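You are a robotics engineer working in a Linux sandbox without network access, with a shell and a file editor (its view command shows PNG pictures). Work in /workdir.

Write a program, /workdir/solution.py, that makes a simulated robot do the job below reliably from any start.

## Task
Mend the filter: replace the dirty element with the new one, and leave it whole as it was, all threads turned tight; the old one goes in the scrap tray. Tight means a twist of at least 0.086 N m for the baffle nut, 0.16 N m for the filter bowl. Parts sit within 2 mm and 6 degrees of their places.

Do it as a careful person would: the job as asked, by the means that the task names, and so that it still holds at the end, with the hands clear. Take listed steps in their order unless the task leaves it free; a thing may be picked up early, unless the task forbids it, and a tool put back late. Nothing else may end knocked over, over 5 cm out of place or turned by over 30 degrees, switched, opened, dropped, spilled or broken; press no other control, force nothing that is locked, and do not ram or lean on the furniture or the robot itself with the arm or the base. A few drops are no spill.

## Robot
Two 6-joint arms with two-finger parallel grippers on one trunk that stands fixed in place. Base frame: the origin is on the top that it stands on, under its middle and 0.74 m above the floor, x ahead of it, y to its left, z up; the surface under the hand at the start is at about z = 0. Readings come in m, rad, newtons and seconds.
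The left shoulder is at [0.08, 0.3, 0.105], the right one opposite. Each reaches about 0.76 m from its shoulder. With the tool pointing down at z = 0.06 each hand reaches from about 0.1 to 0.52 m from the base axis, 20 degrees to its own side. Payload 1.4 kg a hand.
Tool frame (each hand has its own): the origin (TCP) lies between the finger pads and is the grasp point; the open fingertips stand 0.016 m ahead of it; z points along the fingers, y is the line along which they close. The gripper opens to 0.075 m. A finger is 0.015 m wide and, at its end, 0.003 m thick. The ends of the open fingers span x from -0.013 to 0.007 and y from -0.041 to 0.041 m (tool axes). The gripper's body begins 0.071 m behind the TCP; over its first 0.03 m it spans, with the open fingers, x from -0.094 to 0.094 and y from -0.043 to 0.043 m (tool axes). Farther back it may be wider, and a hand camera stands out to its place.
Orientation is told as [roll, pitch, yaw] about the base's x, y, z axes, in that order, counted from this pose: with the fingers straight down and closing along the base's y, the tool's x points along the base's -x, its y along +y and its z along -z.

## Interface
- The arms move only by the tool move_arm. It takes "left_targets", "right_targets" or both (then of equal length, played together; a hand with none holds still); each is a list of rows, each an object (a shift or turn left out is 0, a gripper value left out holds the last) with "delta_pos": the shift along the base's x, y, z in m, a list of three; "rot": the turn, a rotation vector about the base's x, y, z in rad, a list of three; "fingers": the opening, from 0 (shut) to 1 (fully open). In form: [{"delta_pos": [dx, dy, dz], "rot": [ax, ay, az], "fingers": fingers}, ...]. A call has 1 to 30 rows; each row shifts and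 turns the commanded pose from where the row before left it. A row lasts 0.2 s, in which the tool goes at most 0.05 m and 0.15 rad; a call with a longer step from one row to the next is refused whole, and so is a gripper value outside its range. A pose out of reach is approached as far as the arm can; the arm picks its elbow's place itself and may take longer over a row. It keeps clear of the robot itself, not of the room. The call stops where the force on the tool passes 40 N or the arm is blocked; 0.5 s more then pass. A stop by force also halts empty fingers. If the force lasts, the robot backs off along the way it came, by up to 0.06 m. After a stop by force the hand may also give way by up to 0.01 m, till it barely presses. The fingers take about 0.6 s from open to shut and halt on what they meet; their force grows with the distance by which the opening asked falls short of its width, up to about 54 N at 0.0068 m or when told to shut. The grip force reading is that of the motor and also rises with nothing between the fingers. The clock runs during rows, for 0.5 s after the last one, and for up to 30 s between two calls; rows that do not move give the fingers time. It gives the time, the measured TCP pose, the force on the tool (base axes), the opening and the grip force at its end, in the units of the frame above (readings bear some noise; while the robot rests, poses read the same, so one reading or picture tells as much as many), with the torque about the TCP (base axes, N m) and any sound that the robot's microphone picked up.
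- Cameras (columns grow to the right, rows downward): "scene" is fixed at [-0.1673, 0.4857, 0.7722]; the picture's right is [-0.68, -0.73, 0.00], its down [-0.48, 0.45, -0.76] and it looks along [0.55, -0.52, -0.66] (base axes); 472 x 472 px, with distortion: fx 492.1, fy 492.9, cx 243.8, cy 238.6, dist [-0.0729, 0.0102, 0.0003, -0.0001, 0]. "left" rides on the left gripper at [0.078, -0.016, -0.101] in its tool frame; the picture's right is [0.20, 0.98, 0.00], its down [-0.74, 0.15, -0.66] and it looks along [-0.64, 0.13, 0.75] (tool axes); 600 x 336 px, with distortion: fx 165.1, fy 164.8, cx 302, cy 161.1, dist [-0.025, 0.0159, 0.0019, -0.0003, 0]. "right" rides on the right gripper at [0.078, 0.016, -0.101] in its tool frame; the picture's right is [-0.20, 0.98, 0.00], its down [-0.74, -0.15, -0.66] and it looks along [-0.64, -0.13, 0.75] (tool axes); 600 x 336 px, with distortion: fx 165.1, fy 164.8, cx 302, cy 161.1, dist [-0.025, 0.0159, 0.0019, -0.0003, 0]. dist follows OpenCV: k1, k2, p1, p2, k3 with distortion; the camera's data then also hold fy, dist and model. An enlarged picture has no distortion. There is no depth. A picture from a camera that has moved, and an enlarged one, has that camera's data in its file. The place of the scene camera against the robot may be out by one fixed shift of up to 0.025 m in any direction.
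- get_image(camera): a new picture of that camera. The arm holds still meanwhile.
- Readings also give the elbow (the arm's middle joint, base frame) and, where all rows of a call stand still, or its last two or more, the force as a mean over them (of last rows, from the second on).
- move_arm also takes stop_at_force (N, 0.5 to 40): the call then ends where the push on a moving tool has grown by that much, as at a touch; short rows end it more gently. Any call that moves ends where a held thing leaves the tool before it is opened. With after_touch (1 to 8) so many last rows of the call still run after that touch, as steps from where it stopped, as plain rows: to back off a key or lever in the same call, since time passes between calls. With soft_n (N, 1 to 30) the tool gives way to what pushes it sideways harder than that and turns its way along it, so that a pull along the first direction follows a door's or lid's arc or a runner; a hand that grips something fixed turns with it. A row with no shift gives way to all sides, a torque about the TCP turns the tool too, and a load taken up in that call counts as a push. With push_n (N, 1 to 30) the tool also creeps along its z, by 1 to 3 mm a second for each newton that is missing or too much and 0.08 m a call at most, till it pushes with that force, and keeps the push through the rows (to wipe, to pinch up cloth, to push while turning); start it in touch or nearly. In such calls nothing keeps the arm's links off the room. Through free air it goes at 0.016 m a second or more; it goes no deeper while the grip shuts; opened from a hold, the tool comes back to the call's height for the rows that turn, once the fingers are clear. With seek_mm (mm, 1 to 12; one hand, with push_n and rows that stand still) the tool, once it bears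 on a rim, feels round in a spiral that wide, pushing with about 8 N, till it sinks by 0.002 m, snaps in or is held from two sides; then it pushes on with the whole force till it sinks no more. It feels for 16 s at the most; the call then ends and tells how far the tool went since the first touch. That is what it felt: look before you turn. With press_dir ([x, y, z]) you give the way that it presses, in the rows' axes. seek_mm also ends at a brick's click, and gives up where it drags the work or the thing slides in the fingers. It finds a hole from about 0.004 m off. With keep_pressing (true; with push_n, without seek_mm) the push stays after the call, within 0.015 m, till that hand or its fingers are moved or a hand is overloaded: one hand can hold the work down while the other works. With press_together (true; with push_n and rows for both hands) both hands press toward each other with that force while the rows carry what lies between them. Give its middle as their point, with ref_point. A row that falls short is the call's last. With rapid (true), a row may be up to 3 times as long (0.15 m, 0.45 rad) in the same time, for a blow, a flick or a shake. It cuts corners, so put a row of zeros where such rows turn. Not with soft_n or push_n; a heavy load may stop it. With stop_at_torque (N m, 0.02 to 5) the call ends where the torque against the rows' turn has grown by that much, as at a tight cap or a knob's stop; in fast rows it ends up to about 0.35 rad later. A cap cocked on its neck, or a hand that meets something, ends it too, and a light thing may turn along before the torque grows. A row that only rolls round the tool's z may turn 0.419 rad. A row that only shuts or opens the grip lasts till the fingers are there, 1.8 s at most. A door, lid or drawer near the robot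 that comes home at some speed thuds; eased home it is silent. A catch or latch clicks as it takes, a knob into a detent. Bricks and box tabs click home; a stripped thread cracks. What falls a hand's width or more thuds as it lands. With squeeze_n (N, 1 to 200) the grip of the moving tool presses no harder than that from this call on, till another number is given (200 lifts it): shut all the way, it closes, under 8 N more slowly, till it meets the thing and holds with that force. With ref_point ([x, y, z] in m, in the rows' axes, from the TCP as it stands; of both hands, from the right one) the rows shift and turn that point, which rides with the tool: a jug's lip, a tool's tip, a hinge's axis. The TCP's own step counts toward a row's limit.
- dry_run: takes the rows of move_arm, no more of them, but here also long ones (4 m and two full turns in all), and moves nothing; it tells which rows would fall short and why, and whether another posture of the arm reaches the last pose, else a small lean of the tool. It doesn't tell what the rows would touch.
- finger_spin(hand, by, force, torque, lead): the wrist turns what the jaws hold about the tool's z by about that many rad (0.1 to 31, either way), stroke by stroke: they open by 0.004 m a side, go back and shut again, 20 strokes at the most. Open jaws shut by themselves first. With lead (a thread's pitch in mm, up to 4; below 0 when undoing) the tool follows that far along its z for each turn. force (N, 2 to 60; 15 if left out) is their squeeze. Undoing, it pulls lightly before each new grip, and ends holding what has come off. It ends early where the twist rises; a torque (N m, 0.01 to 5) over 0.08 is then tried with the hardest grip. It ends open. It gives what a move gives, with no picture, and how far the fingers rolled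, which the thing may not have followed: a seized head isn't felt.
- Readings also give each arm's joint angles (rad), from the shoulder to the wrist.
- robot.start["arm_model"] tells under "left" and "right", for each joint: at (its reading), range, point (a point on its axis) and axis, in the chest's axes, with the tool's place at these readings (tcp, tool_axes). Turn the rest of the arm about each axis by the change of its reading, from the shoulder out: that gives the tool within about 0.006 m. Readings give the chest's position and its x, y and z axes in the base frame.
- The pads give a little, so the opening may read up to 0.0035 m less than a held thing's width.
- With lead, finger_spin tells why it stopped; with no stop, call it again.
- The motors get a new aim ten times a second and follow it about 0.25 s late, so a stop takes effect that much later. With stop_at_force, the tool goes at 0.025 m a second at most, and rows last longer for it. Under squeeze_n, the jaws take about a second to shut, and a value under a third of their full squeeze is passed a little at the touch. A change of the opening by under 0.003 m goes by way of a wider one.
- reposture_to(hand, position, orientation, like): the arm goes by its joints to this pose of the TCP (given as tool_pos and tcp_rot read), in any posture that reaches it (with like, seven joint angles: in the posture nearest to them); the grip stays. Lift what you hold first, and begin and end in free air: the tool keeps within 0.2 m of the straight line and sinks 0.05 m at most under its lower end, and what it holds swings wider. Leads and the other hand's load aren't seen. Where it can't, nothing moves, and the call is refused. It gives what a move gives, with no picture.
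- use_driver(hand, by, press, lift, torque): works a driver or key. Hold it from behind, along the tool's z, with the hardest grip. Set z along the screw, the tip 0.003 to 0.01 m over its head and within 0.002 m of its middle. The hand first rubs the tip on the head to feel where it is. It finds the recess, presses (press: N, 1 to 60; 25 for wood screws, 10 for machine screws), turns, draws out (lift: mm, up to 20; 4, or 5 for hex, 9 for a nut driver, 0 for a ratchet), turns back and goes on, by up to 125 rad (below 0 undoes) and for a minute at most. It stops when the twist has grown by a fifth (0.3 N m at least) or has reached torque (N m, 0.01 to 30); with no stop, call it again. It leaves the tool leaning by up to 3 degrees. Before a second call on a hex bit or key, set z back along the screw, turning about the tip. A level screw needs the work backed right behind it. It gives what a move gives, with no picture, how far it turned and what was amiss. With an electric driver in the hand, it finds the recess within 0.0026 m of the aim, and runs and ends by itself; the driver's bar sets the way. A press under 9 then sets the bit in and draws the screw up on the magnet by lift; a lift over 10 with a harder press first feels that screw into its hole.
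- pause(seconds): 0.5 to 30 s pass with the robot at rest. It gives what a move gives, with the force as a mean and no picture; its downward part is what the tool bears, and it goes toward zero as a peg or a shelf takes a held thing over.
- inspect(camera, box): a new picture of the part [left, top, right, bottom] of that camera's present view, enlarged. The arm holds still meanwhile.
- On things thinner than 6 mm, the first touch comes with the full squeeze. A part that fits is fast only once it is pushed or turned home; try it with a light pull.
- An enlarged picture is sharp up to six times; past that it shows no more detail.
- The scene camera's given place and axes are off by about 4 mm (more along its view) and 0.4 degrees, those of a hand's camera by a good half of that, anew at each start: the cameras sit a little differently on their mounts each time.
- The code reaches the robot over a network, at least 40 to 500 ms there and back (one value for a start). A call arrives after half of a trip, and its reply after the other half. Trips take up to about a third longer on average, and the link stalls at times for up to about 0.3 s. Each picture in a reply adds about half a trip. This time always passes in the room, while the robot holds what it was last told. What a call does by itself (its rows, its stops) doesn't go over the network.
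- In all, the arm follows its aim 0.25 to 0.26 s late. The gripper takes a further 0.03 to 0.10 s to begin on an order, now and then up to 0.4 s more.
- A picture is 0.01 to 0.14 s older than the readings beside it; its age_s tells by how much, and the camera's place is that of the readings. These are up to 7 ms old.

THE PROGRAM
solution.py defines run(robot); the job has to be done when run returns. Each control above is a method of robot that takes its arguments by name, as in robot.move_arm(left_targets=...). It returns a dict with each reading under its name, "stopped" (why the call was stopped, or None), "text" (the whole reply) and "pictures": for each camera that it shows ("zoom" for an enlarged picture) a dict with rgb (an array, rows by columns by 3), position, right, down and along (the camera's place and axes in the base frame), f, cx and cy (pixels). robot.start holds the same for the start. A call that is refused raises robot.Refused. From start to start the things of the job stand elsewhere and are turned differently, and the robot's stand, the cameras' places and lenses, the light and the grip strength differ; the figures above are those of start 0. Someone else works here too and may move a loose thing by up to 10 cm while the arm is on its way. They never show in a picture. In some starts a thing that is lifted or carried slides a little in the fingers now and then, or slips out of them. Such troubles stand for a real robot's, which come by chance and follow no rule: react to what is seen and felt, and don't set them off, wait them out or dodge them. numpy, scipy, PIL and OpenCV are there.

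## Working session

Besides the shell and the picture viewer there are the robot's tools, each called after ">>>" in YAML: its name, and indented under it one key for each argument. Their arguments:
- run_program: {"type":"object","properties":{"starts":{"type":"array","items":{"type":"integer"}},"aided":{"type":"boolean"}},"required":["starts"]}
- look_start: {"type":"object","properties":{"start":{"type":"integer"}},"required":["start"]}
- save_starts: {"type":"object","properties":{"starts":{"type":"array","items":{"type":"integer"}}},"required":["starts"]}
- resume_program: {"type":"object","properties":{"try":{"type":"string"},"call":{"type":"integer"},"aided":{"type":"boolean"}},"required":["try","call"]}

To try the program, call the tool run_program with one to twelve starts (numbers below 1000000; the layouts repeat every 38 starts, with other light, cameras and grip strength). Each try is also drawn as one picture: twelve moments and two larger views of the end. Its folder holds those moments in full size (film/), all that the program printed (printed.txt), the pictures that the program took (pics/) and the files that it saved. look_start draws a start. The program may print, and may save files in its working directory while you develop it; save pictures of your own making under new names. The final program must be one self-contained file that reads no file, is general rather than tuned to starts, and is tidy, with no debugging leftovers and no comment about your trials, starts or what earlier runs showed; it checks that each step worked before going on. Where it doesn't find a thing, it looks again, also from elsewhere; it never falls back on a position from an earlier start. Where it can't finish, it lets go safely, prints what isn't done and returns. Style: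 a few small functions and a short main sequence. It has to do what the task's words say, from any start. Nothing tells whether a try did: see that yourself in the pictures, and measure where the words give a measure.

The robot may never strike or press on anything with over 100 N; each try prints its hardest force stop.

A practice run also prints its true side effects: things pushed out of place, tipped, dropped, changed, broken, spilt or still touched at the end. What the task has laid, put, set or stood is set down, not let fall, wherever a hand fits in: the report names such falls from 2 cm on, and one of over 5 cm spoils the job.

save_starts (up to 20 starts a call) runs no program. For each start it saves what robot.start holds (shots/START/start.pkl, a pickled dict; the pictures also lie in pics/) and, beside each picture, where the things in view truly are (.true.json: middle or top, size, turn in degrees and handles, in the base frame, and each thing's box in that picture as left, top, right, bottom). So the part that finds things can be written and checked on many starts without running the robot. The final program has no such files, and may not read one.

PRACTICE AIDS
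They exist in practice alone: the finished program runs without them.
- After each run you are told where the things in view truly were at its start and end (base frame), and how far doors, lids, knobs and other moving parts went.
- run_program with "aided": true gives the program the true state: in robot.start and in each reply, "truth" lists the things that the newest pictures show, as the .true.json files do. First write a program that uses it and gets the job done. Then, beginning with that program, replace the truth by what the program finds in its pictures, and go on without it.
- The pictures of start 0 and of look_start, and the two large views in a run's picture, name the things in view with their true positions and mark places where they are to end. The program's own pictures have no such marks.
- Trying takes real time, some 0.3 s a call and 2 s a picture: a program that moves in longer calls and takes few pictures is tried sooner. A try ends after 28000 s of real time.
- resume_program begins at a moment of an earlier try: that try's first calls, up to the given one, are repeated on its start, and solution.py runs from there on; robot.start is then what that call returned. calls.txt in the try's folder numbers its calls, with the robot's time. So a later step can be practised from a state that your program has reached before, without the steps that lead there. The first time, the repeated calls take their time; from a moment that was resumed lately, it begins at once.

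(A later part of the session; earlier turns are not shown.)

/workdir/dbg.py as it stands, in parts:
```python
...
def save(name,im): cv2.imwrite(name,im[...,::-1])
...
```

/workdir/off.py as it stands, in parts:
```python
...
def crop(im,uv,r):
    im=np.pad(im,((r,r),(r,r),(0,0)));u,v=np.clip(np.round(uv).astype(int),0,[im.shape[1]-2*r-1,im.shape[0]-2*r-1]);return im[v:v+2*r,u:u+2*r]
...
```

View /tmp/s240.png

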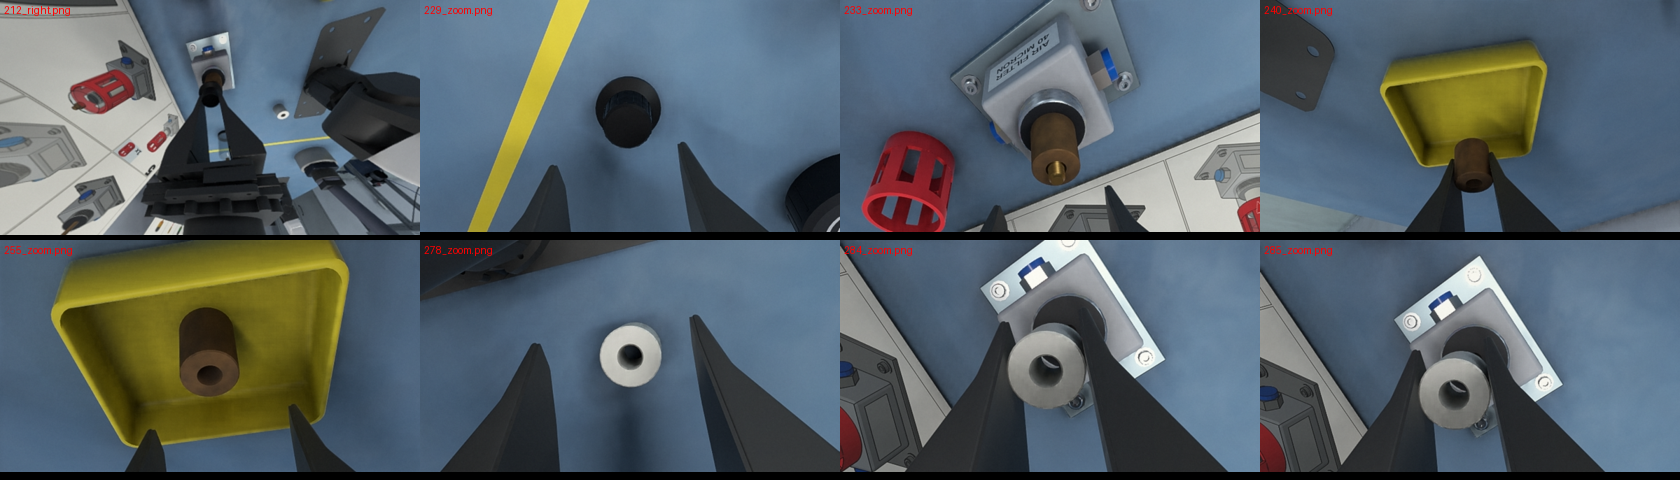

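>>> run_program:
  starts: [381,383,386,390,394,397,401,404,407,410,413,416]
  aided: false

```text
start 381: the program ran to its end; ended at 577 s after 365 calls; force stops 0; side effects: none; picture: runs/052_start381/film.png
truly, at the start (base frame, m): new element middle [0.33, 0.156, 0.014], turned -176.0 degrees; baffle nut middle [0.368, 0.075, 0.091], turned -90.0 degrees; filter bowl middle [0.368, 0.075, 0.086], turned -90.0 degrees; bowl guard middle [0.368, 0.075, 0.074], turned -90.0 degrees; dirty element middle [0.368, 0.075, 0.068], turned -90.0 degrees; scrap tray top [0.245, -0.067, 0.004], turned 93.0 degrees; green lens middle [0.328, 0.445, 0.029], turned 90.0 degrees; buzzer middle [0.418, 0.51, 0.014], turned 90.0 degrees; red lens middle [0.298, 0.53, 0.029], turned 90.0 degrees; air filter leaflet middle [0.574, 0.07, 0.133], turned -82.0 degrees; scrap tray middle [0.245, -0.067, 0.015], turned -87.0 degrees; signal tower leaflet middle [0.637, 0.635, 0.133], turned -90.0 degrees
truly, at the end (base frame, m): new element middle [0.368, 0.075, 0.068], turned 74.0 degrees; baffle nut middle [0.368, 0.075, 0.091], turned -60.0 degrees; filter bowl middle [0.368, 0.075, 0.086], turned 58.0 degrees; bowl guard middle [0.368, 0.075, 0.074], turned -89.0 degrees; dirty element middle [0.244, -0.069, 0.018], turned -49.0 degrees; scrap tray top [0.245, -0.067, 0.004], turned 93.0 degrees; green lens middle [0.328, 0.445, 0.029], turned 90.0 degrees; red lens middle [0.298, 0.53, 0.029], turned 90.0 degrees; scrap tray middle [0.245, -0.067, 0.015], turned -87.0 degrees; buzzer middle [0.418, 0.51, 0.014], turned 90.0 degrees; air filter leaflet middle [0.574, 0.07, 0.133], turned -82.0 degrees
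The filter is mended.

start 383: the program ran to its end; ended at 622 s after 349 calls; force stops 0; side effects: none; picture: runs/052_start383/film.png
truly, at the start (base frame, m): new element middle [0.253, -0.21, 0.014], turned 12.0 degrees; baffle nut middle [0.368, -0.325, 0.091], turned -90.0 degrees; filter bowl middle [0.368, -0.325, 0.086], turned -90.0 degrees; bowl guard middle [0.368, -0.325, 0.074], turned -90.0 degrees; dirty element middle [0.368, -0.325, 0.068], turned -90.0 degrees; scrap tray top [0.293, -0.433, 0.004], turned 117.0 degrees; air filter leaflet middle [0.571, -0.319, 0.133], turned -108.0 degrees; scrap tray middle [0.293, -0.433, 0.015], turned -63.0 degrees; red lens middle [0.298, 0.13, 0.029], turned 90.0 degrees; buzzer middle [0.418, 0.11, 0.014], turned 90.0 degrees; signal tower leaflet middle [0.637, 0.235, 0.133], turned -90.0 degrees; green lens middle [0.328, 0.045, 0.029], turned 90.0 degrees
truly, at the end (base frame, m): new element middle [0.368, -0.325, 0.068], turned -18.0 degrees; baffle nut middle [0.368, -0.325, 0.091], turned -60.0 degrees; filter bowl middle [0.368, -0.325, 0.086], turned 57.0 degrees; bowl guard middle [0.368, -0.325, 0.074], turned -91.0 degrees; dirty element middle [0.294, -0.432, 0.018], turned -54.0 degrees; scrap tray top [0.293, -0.433, 0.004], turned 117.0 degrees; scrap tray middle [0.293, -0.433, 0.015], turned -63.0 degrees; red lens middle [0.298, 0.13, 0.029], turned 90.0 degrees; buzzer middle [0.418, 0.11, 0.014], turned 90.0 degrees; green lens middle [0.328, 0.045, 0.029], turned 90.0 degrees; air filter leaflet middle [0.571, -0.319, 0.133], turned -108.0 degrees; signal tower leaflet middle [0.637, 0.235, 0.133], turned -90.0 degrees
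The filter is mended.

start 386: the program ran to its end; ended at 674 s after 368 calls; force stops 0; side effects: none; picture: runs/052_start386/film.png
truly, at the start (base frame, m): new element middle [0.099, 0.078, 0.014], turned -36.0 degrees; baffle nut middle [0.368, 0.075, 0.091], turned -90.0 degrees; filter bowl middle [0.368, 0.075, 0.086], turned -90.0 degrees; bowl guard middle [0.368, 0.075, 0.074], turned -90.0 degrees; dirty element middle [0.368, 0.075, 0.068], turned -90.0 degrees; scrap tray top [0.381, -0.04, 0.004], turned 68.0 degrees; green lens middle [0.328, 0.445, 0.029], turned 90.0 degrees; buzzer middle [0.418, 0.51, 0.014], turned 90.0 degrees; air filter leaflet middle [0.596, 0.124, 0.133], turned -95.0 degrees; red lens middle [0.298, 0.53, 0.029], turned 90.0 degrees; scrap tray middle [0.381, -0.04, 0.015], turned -112.0 degrees; signal tower leaflet middle [0.637, 0.635, 0.133], turned -90.0 degrees
truly, at the end (base frame, m): new element middle [0.368, 0.075, 0.068], turned -3.0 degrees; baffle nut middle [0.368, 0.075, 0.091], turned -68.0 degrees; filter bowl middle [0.368, 0.075, 0.086], turned 56.0 degrees; bowl guard middle [0.368, 0.075, 0.074], turned -90.0 degrees; dirty element middle [0.382, -0.038, 0.018], turned -84.0 degrees; scrap tray top [0.381, -0.04, 0.004], turned 68.0 degrees; green lens middle [0.328, 0.445, 0.029], turned 90.0 degrees; red lens middle [0.298, 0.53, 0.029], turned 90.0 degrees; buzzer middle [0.418, 0.51, 0.014], turned 90.0 degrees; scrap tray middle [0.381, -0.04, 0.015], turned -112.0 degrees; air filter leaflet middle [0.596, 0.124, 0.133], turned -95.0 degrees
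The filter is mended.

start 390: the program ran to its end; ended at 623 s after 385 calls; force stops 0; side effects: none; picture: runs/052_start390/film.png
truly, at the start (base frame, m): new element middle [0.152, 0.038, 0.014], turned 11.0 degrees; baffle nut middle [0.318, 0.025, 0.091], turned -90.0 degrees; filter bowl middle [0.318, 0.025, 0.086], turned -90.0 degrees; bowl guard middle [0.318, 0.025, 0.074], turned -90.0 degrees; dirty element middle [0.318, 0.025, 0.068], turned -90.0 degrees; scrap tray top [0.267, -0.088, 0.004], turned 91.0 degrees; green lens middle [0.278, 0.395, 0.029], turned 90.0 degrees; buzzer middle [0.368, 0.46, 0.014], turned 90.0 degrees; red lens middle [0.248, 0.48, 0.029], turned 90.0 degrees; air filter leaflet middle [0.555, -0.083, 0.133], turned -94.0 degrees; scrap tray middle [0.267, -0.088, 0.015], turned -89.0 degrees; signal tower leaflet middle [0.587, 0.585, 0.133], turned -90.0 degrees
truly, at the end (base frame, m): new element middle [0.318, 0.025, 0.068], turned 34.0 degrees; baffle nut middle [0.318, 0.025, 0.091], turned -65.0 degrees; filter bowl middle [0.318, 0.025, 0.086], turned -7.0 degrees; bowl guard middle [0.318, 0.025, 0.074], turned -90.0 degrees; dirty element middle [0.268, -0.088, 0.018], turned -54.0 degrees; scrap tray top [0.267, -0.088, 0.004], turned 91.0 degrees; green lens middle [0.278, 0.395, 0.029], turned 90.0 degrees; red lens middle [0.248, 0.48, 0.029], turned 90.0 degrees; buzzer middle [0.368, 0.46, 0.014], turned 90.0 degrees; scrap tray middle [0.267, -0.088, 0.015], turned -89.0 degrees; air filter leaflet middle [0.555, -0.083, 0.133], turned -94.0 degrees; signal tower leaflet middle [0.587, 0.585, 0.133], turned -90.0 degrees
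The filter is mended.

start 394: the program ran to its end; ended at 675 s after 385 calls; force stops 0; side effects: none; picture: runs/052_start394/film.png
truly, at the start (base frame, m): new element middle [0.193, 0.085, 0.014], turned -23.0 degrees; baffle nut middle [0.268, 0.075, 0.091], turned -90.0 degrees; filter bowl middle [0.268, 0.075, 0.086], turned -90.0 degrees; bowl guard middle [0.268, 0.075, 0.074], turned -90.0 degrees; dirty element middle [0.268, 0.075, 0.068], turned -90.0 degrees; scrap tray top [0.196, -0.049, 0.004], turned -8.0 degrees; air filter leaflet middle [0.511, 0.159, 0.133], turned -88.0 degrees; green lens middle [0.228, 0.445, 0.029], turned 90.0 degrees; buzzer middle [0.318, 0.51, 0.014], turned 90.0 degrees; red lens middle [0.198, 0.53, 0.029], turned 90.0 degrees; scrap tray middle [0.196, -0.049, 0.015], turned 172.0 degrees; signal tower leaflet middle [0.537, 0.635, 0.133], turned -90.0 degrees
truly, at the end (base frame, m): new element middle [0.268, 0.075, 0.068], turned -56.0 degrees; baffle nut middle [0.268, 0.075, 0.091], turned -66.0 degrees; filter bowl middle [0.268, 0.075, 0.086], turned 58.0 degrees; bowl guard middle [0.268, 0.075, 0.074], turned -90.0 degrees; dirty element middle [0.197, -0.052, 0.018], turned -148.0 degrees; scrap tray top [0.196, -0.049, 0.004], turned -8.0 degrees; green lens middle [0.228, 0.445, 0.029], turned 90.0 degrees; buzzer middle [0.318, 0.51, 0.014], turned 90.0 degrees; red lens middle [0.198, 0.53, 0.029], turned 90.0 degrees; air filter leaflet middle [0.511, 0.159, 0.133], turned -88.0 degrees; scrap tray middle [0.196, -0.049, 0.015], turned 172.0 degrees
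The filter is mended.

start 397: the program ran to its end; ended at 638 s after 386 calls; force stops 0; side effects: none; picture: runs/052_start397/film.png
truly, at the start (base frame, m): new element middle [0.374, 0.102, 0.014], turned 51.0 degrees; baffle nut middle [0.268, 0.075, 0.091], turned -90.0 degrees; filter bowl middle [0.268, 0.075, 0.086], turned -90.0 degrees; bowl guard middle [0.268, 0.075, 0.074], turned -90.0 degrees; scrap tray top [0.26, -0.061, 0.004], turned -4.0 degrees; green lens middle [0.228, 0.445, 0.029], turned 90.0 degrees; buzzer middle [0.318, 0.51, 0.014], turned 90.0 degrees; air filter leaflet middle [0.517, 0.052, 0.133], turned -88.0 degrees; scrap tray middle [0.26, -0.061, 0.015], turned 176.0 degrees; red lens middle [0.198, 0.53, 0.029], turned 90.0 degrees; signal tower leaflet middle [0.537, 0.635, 0.133], turned -90.0 degrees
truly, at the end (base frame, m): new element middle [0.268, 0.075, 0.068], turned 70.0 degrees; baffle nut middle [0.268, 0.075, 0.091], turned -61.0 degrees; filter bowl middle [0.268, 0.075, 0.086], turned 55.0 degrees; bowl guard middle [0.268, 0.075, 0.074], turned -90.0 degrees; dirty element middle [0.259, -0.063, 0.018], turned -147.0 degrees; scrap tray top [0.26, -0.061, 0.004], turned -4.0 degrees; green lens middle [0.228, 0.445, 0.029], turned 90.0 degrees; buzzer middle [0.318, 0.51, 0.014], turned 90.0 degrees; red lens middle [0.198, 0.53, 0.029], turned 90.0 degrees; scrap tray middle [0.26, -0.061, 0.015], turned 176.0 degrees; air filter leaflet middle [0.517, 0.052, 0.133], turned -88.0 degrees; signal tower leaflet middle [0.537, 0.635, 0.133], turned -90.0 degrees
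The filter is mended.

start 401: the program ran to its end; ended at 606 s after 358 calls; force stops 0; side effects: none; picture: runs/052_start401/film.png
truly, at the start (base frame, m): new element middle [0.308, -0.168, 0.014], turned -39.0 degrees; baffle nut middle [0.268, -0.275, 0.091], turned -90.0 degrees; filter bowl middle [0.268, -0.275, 0.086], turned -90.0 degrees; bowl guard middle [0.268, -0.275, 0.074], turned -90.0 degrees; dirty element middle [0.268, -0.275, 0.068], turned -90.0 degrees; scrap tray top [0.351, -0.457, 0.004], turned 85.0 degrees; signal tower leaflet middle [0.537, 0.285, 0.133], turned -90.0 degrees; buzzer middle [0.318, 0.16, 0.014], turned 90.0 degrees; scrap tray middle [0.351, -0.457, 0.015], turned -95.0 degrees; air filter leaflet middle [0.471, -0.167, 0.133], turned -94.0 degrees; red lens middle [0.198, 0.18, 0.029], turned 90.0 degrees; green lens middle [0.228, 0.095, 0.029], turned 90.0 degrees
truly, at the end (base frame, m): new element middle [0.268, -0.275, 0.068], turned -138.0 degrees; baffle nut middle [0.268, -0.275, 0.091], turned -90.0 degrees; filter bowl middle [0.268, -0.275, 0.086], turned 56.0 degrees; bowl guard middle [0.268, -0.275, 0.074], turned -91.0 degrees; dirty element middle [0.351, -0.458, 0.018], turned -99.0 degrees; scrap tray top [0.351, -0.457, 0.004], turned 85.0 degrees; red lens middle [0.198, 0.18, 0.029], turned 90.0 degrees; buzzer middle [0.318, 0.16, 0.014], turned 90.0 degrees; scrap tray middle [0.351, -0.457, 0.015], turned -95.0 degrees; green lens middle [0.228, 0.095, 0.029], turned 90.0 degrees; air filter leaflet middle [0.471, -0.167, 0.133], turned -94.0 degrees; signal tower leaflet middle [0.537, 0.285, 0.133], turned -90.0 degrees
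The filter is mended.

start 404: the program ran to its end; ended at 614 s after 377 calls; force stops 0; side effects: none; picture: runs/052_start404/film.png
truly, at the start (base frame, m): new element middle [0.177, 0.071, 0.014], turned 115.0 degrees; baffle nut middle [0.268, 0.075, 0.091], turned -90.0 degrees; filter bowl middle [0.268, 0.075, 0.086], turned -90.0 degrees; bowl guard middle [0.268, 0.075, 0.074], turned -90.0 degrees; dirty element middle [0.268, 0.075, 0.068], turned -90.0 degrees; scrap tray top [0.279, -0.088, 0.004], turned 127.0 degrees; air filter leaflet middle [0.481, 0.147, 0.133], turned -97.0 degrees; green lens middle [0.228, 0.445, 0.029], turned 90.0 degrees; buzzer middle [0.318, 0.51, 0.014], turned 90.0 degrees; scrap tray middle [0.279, -0.088, 0.015], turned -53.0 degrees; signal tower leaflet middle [0.537, 0.635, 0.133], turned -90.0 degrees
truly, at the end (base frame, m): new element middle [0.268, 0.075, 0.068], turned 147.0 degrees; baffle nut middle [0.268, 0.075, 0.091], turned -64.0 degrees; filter bowl middle [0.268, 0.075, 0.086], turned 44.0 degrees; bowl guard middle [0.268, 0.075, 0.074], turned -90.0 degrees; dirty element middle [0.28, -0.088, 0.018], turned -10.0 degrees; scrap tray top [0.279, -0.088, 0.004], turned 127.0 degrees; green lens middle [0.228, 0.445, 0.029], turned 90.0 degrees; buzzer middle [0.318, 0.51, 0.014], turned 90.0 degrees; scrap tray middle [0.279, -0.088, 0.015], turned -53.0 degrees; air filter leaflet middle [0.481, 0.147, 0.133], turned -97.0 degrees; red lens middle [0.198, 0.53, 0.029], turned 90.0 degrees; signal tower leaflet middle [0.537, 0.635, 0.133], turned -90.0 degrees
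The filter is mended.

start 407: the program ran to its end; ended at 553 s after 370 calls; force stops 0; side effects: none; picture: runs/052_start407/film.png
truly, at the start (base frame, m): new element middle [0.234, 0.037, 0.014], turned 14.0 degrees; baffle nut middle [0.368, 0.075, 0.091], turned -90.0 degrees; filter bowl middle [0.368, 0.075, 0.086], turned -90.0 degrees; bowl guard middle [0.368, 0.075, 0.074], turned -90.0 degrees; dirty element middle [0.368, 0.075, 0.068], turned -90.0 degrees; scrap tray top [0.267, -0.071, 0.004], turned 55.0 degrees; green lens middle [0.328, 0.445, 0.029], turned 90.0 degrees; buzzer middle [0.418, 0.51, 0.014], turned 90.0 degrees; red lens middle [0.298, 0.53, 0.029], turned 90.0 degrees; scrap tray middle [0.267, -0.071, 0.015], turned -125.0 degrees; air filter leaflet middle [0.569, 0.012, 0.133], turned -106.0 degrees; signal tower leaflet middle [0.637, 0.635, 0.133], turned -90.0 degrees
truly, at the end (base frame, m): new element middle [0.368, 0.075, 0.068], turned 35.0 degrees; baffle nut middle [0.368, 0.075, 0.091], turned -62.0 degrees; filter bowl middle [0.368, 0.075, 0.086], turned 57.0 degrees; bowl guard middle [0.368, 0.075, 0.074], turned -89.0 degrees; dirty element middle [0.267, -0.07, 0.018], turned -88.0 degrees; scrap tray top [0.267, -0.071, 0.004], turned 55.0 degrees; green lens middle [0.328, 0.445, 0.029], turned 90.0 degrees; red lens middle [0.298, 0.53, 0.029], turned 90.0 degrees; scrap tray middle [0.267, -0.071, 0.015], turned -125.0 degrees; air filter leaflet middle [0.569, 0.012, 0.133], turned -106.0 degrees
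The filter is mended.

start 410: the program ran to its end; ended at 606 s after 376 calls; force stops 0; side effects: none; picture: runs/052_start410/film.png
truly, at the start (base frame, m): new element middle [0.32, 0.054, 0.014], turned -66.0 degrees; baffle nut middle [0.318, -0.075, 0.091], turned -90.0 degrees; filter bowl middle [0.318, -0.075, 0.086], turned -90.0 degrees; bowl guard middle [0.318, -0.075, 0.074], turned -90.0 degrees; dirty element middle [0.318, -0.075, 0.068], turned -90.0 degrees; scrap tray top [0.195, -0.073, 0.004], turned 13.0 degrees; buzzer middle [0.368, 0.36, 0.014], turned 90.0 degrees; green lens middle [0.278, 0.295, 0.029], turned 90.0 degrees; air filter leaflet middle [0.526, -0.174, 0.133], turned -87.0 degrees; red lens middle [0.248, 0.38, 0.029], turned 90.0 degrees; signal tower leaflet middle [0.587, 0.485, 0.133], turned -90.0 degrees; scrap tray middle [0.195, -0.073, 0.015], turned -167.0 degrees
truly, at the end (base frame, m): new element middle [0.318, -0.075, 0.068], turned -79.0 degrees; baffle nut middle [0.318, -0.075, 0.091], turned -68.0 degrees; filter bowl middle [0.318, -0.075, 0.086], turned 55.0 degrees; bowl guard middle [0.318, -0.075, 0.074], turned -90.0 degrees; green lens middle [0.278, 0.295, 0.029], turned 90.0 degrees; red lens middle [0.248, 0.38, 0.029], turned 90.0 degrees; buzzer middle [0.368, 0.36, 0.014], turned 90.0 degrees; scrap tray middle [0.195, -0.073, 0.015], turned -167.0 degrees; air filter leaflet middle [0.526, -0.174, 0.133], turned -87.0 degrees; signal tower leaflet middle [0.587, 0.485, 0.133], turned -90.0 degrees
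The filter is mended.

start 413: the program ran to its end; ended at 643 s after 370 calls; force stops 0; side effects: none; picture: runs/052_start413/film.png
truly, at the start (base frame, m): new element middle [0.296, -0.251, 0.014], turned -172.0 degrees; baffle nut middle [0.318, -0.375, 0.091], turned -90.0 degrees; filter bowl middle [0.318, -0.375, 0.086], turned -90.0 degrees; bowl guard middle [0.318, -0.375, 0.074], turned -90.0 degrees; dirty element middle [0.318, -0.375, 0.068], turned -90.0 degrees; scrap tray top [0.204, -0.51, 0.004], turned 111.0 degrees; scrap tray middle [0.204, -0.51, 0.015], turned -69.0 degrees; signal tower leaflet middle [0.587, 0.185, 0.133], turned -90.0 degrees; buzzer middle [0.368, 0.06, 0.014], turned 90.0 degrees; red lens middle [0.248, 0.08, 0.029], turned 90.0 degrees; green lens middle [0.278, -0.005, 0.029], turned 90.0 degrees; air filter leaflet middle [0.527, -0.481, 0.133], turned -106.0 degrees
truly, at the end (base frame, m): new element middle [0.318, -0.375, 0.068], turned 158.0 degrees; baffle nut middle [0.318, -0.375, 0.091], turned -64.0 degrees; filter bowl middle [0.318, -0.375, 0.086], turned 60.0 degrees; bowl guard middle [0.318, -0.375, 0.074], turned -91.0 degrees; dirty element middle [0.199, -0.506, 0.018], turned -55.0 degrees; scrap tray top [0.204, -0.51, 0.004], turned 111.0 degrees; red lens middle [0.248, 0.08, 0.029], turned 90.0 degrees; scrap tray middle [0.204, -0.51, 0.015], turned -69.0 degrees; buzzer middle [0.368, 0.06, 0.014], turned 90.0 degrees; green lens middle [0.278, -0.005, 0.029], turned 90.0 degrees; air filter leaflet middle [0.527, -0.481, 0.133], turned -106.0 degrees; signal tower leaflet middle [0.587, 0.185, 0.133], turned -90.0 degrees
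The filter is mended.

start 416: the program ran to its end; ended at 557 s after 369 calls; force stops 0; side effects: none; picture: runs/052_start416/film.png
truly, at the start (base frame, m): new element middle [0.31, -0.176, 0.014], turned 154.0 degrees; baffle nut middle [0.268, -0.275, 0.091], turned -90.0 degrees; filter bowl middle [0.268, -0.275, 0.086], turned -90.0 degrees; bowl guard middle [0.268, -0.275, 0.074], turned -90.0 degrees; dirty element middle [0.268, -0.275, 0.068], turned -90.0 degrees; scrap tray top [0.192, -0.44, 0.004], turned 127.0 degrees; air filter leaflet middle [0.492, -0.221, 0.133], turned -95.0 degrees; signal tower leaflet middle [0.537, 0.285, 0.133], turned -90.0 degrees; buzzer middle [0.318, 0.16, 0.014], turned 90.0 degrees; green lens middle [0.228, 0.095, 0.029], turned 90.0 degrees; scrap tray middle [0.192, -0.44, 0.015], turned -53.0 degrees
truly, at the end (base frame, m): new element middle [0.268, -0.275, 0.068], turned 135.0 degrees; baffle nut middle [0.268, -0.275, 0.091], turned -62.0 degrees; filter bowl middle [0.268, -0.275, 0.086], turned 59.0 degrees; bowl guard middle [0.268, -0.275, 0.074], turned -90.0 degrees; dirty element middle [0.192, -0.439, 0.018], turned -57.0 degrees; scrap tray top [0.192, -0.44, 0.004], turned 127.0 degrees; red lens middle [0.198, 0.18, 0.029], turned 90.0 degrees; buzzer middle [0.318, 0.16, 0.014], turned 90.0 degrees; scrap tray middle [0.192, -0.44, 0.015], turned -53.0 degrees; green lens middle [0.228, 0.095, 0.029], turned 90.0 degrees; air filter leaflet middle [0.492, -0.221, 0.133], turned -95.0 degrees; signal tower leaflet middle [0.537, 0.285, 0.133], turned -90.0 degrees
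The filter is mended.
```

```bash
cd /workdir && cmp job_v9.py solution.py && cmp runs/052_start410/solution.py solution.py && echo final && grep -n "open(\|pickle\|truth\|imwrite" solution.py; python3 - <<'E'
from PIL import Image, ImageDraw
import glob
num=lambda f:int(f.split('/')[-1].split('_')[0])
fs=[f for f in sorted(glob.glob('runs/052_start410/pics/*.png')) if 228<=num(f)<=300][:8]
S=Image.new('RGB',(420*4,880))
for k,f in enumerate(fs):
    im=Image.open(f).convert('RGB'); im.thumbnail((420,240)); ImageDraw.Draw(im).text((4,4),f.split('/')[-1],fill=(255,0,0)); S.paste(im,(420*(k%4),240*(k//4)))
S.paste(Image.open('runs/052_start410/film.png').crop((0,600,1280,1000)),(0,480))
S.save('/tmp/s410.png')
E
```

```text
final
```

View /tmp/s410.png

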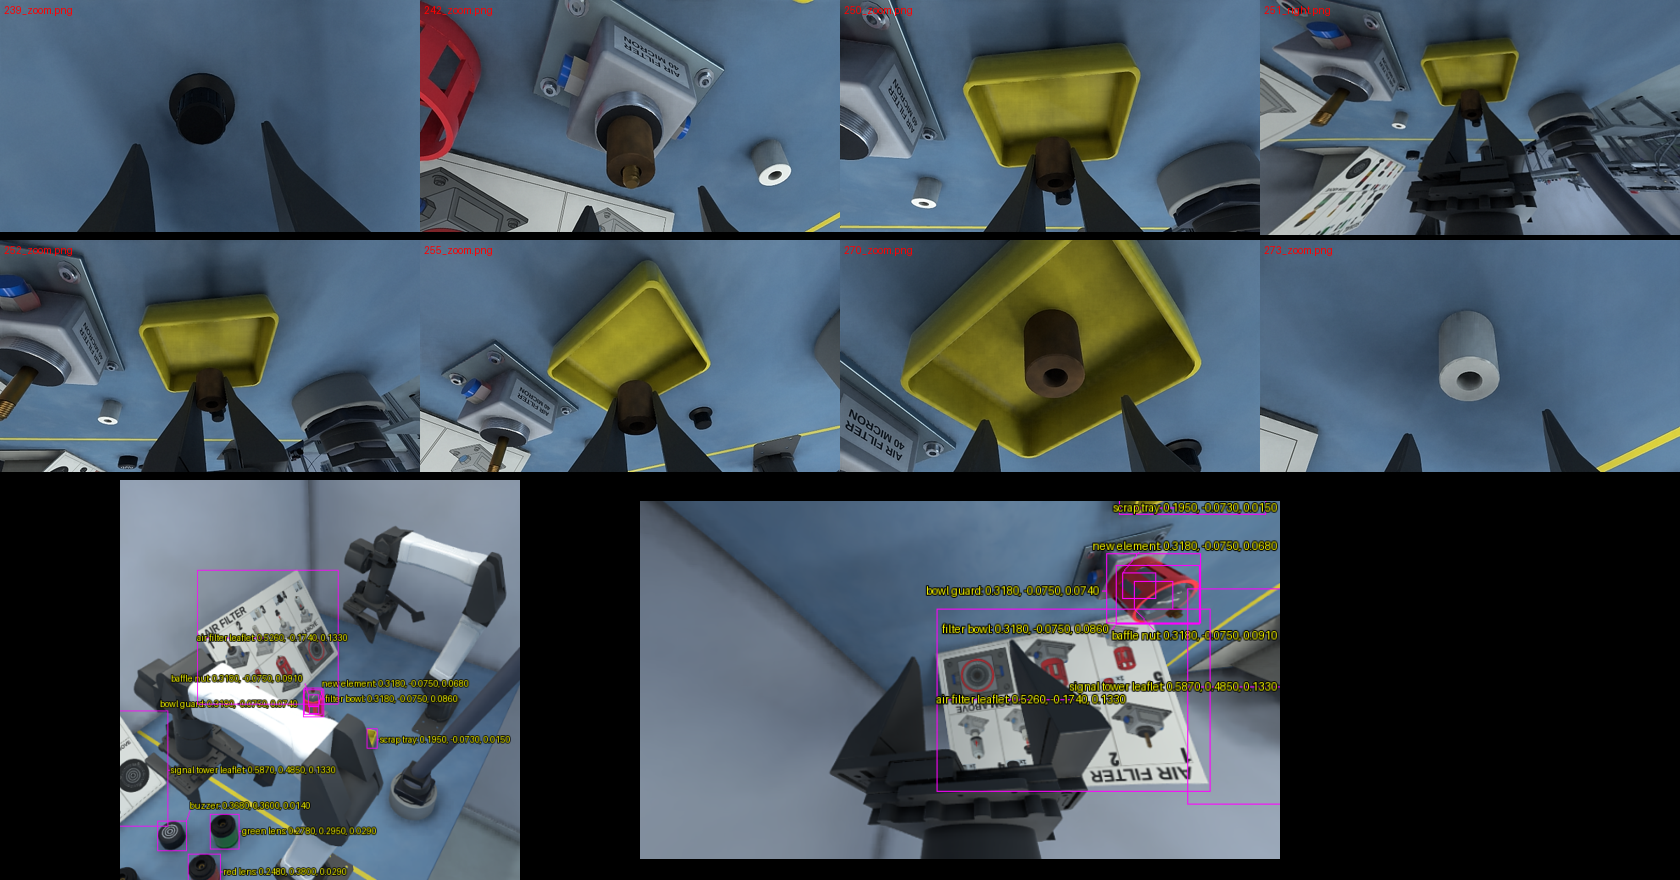

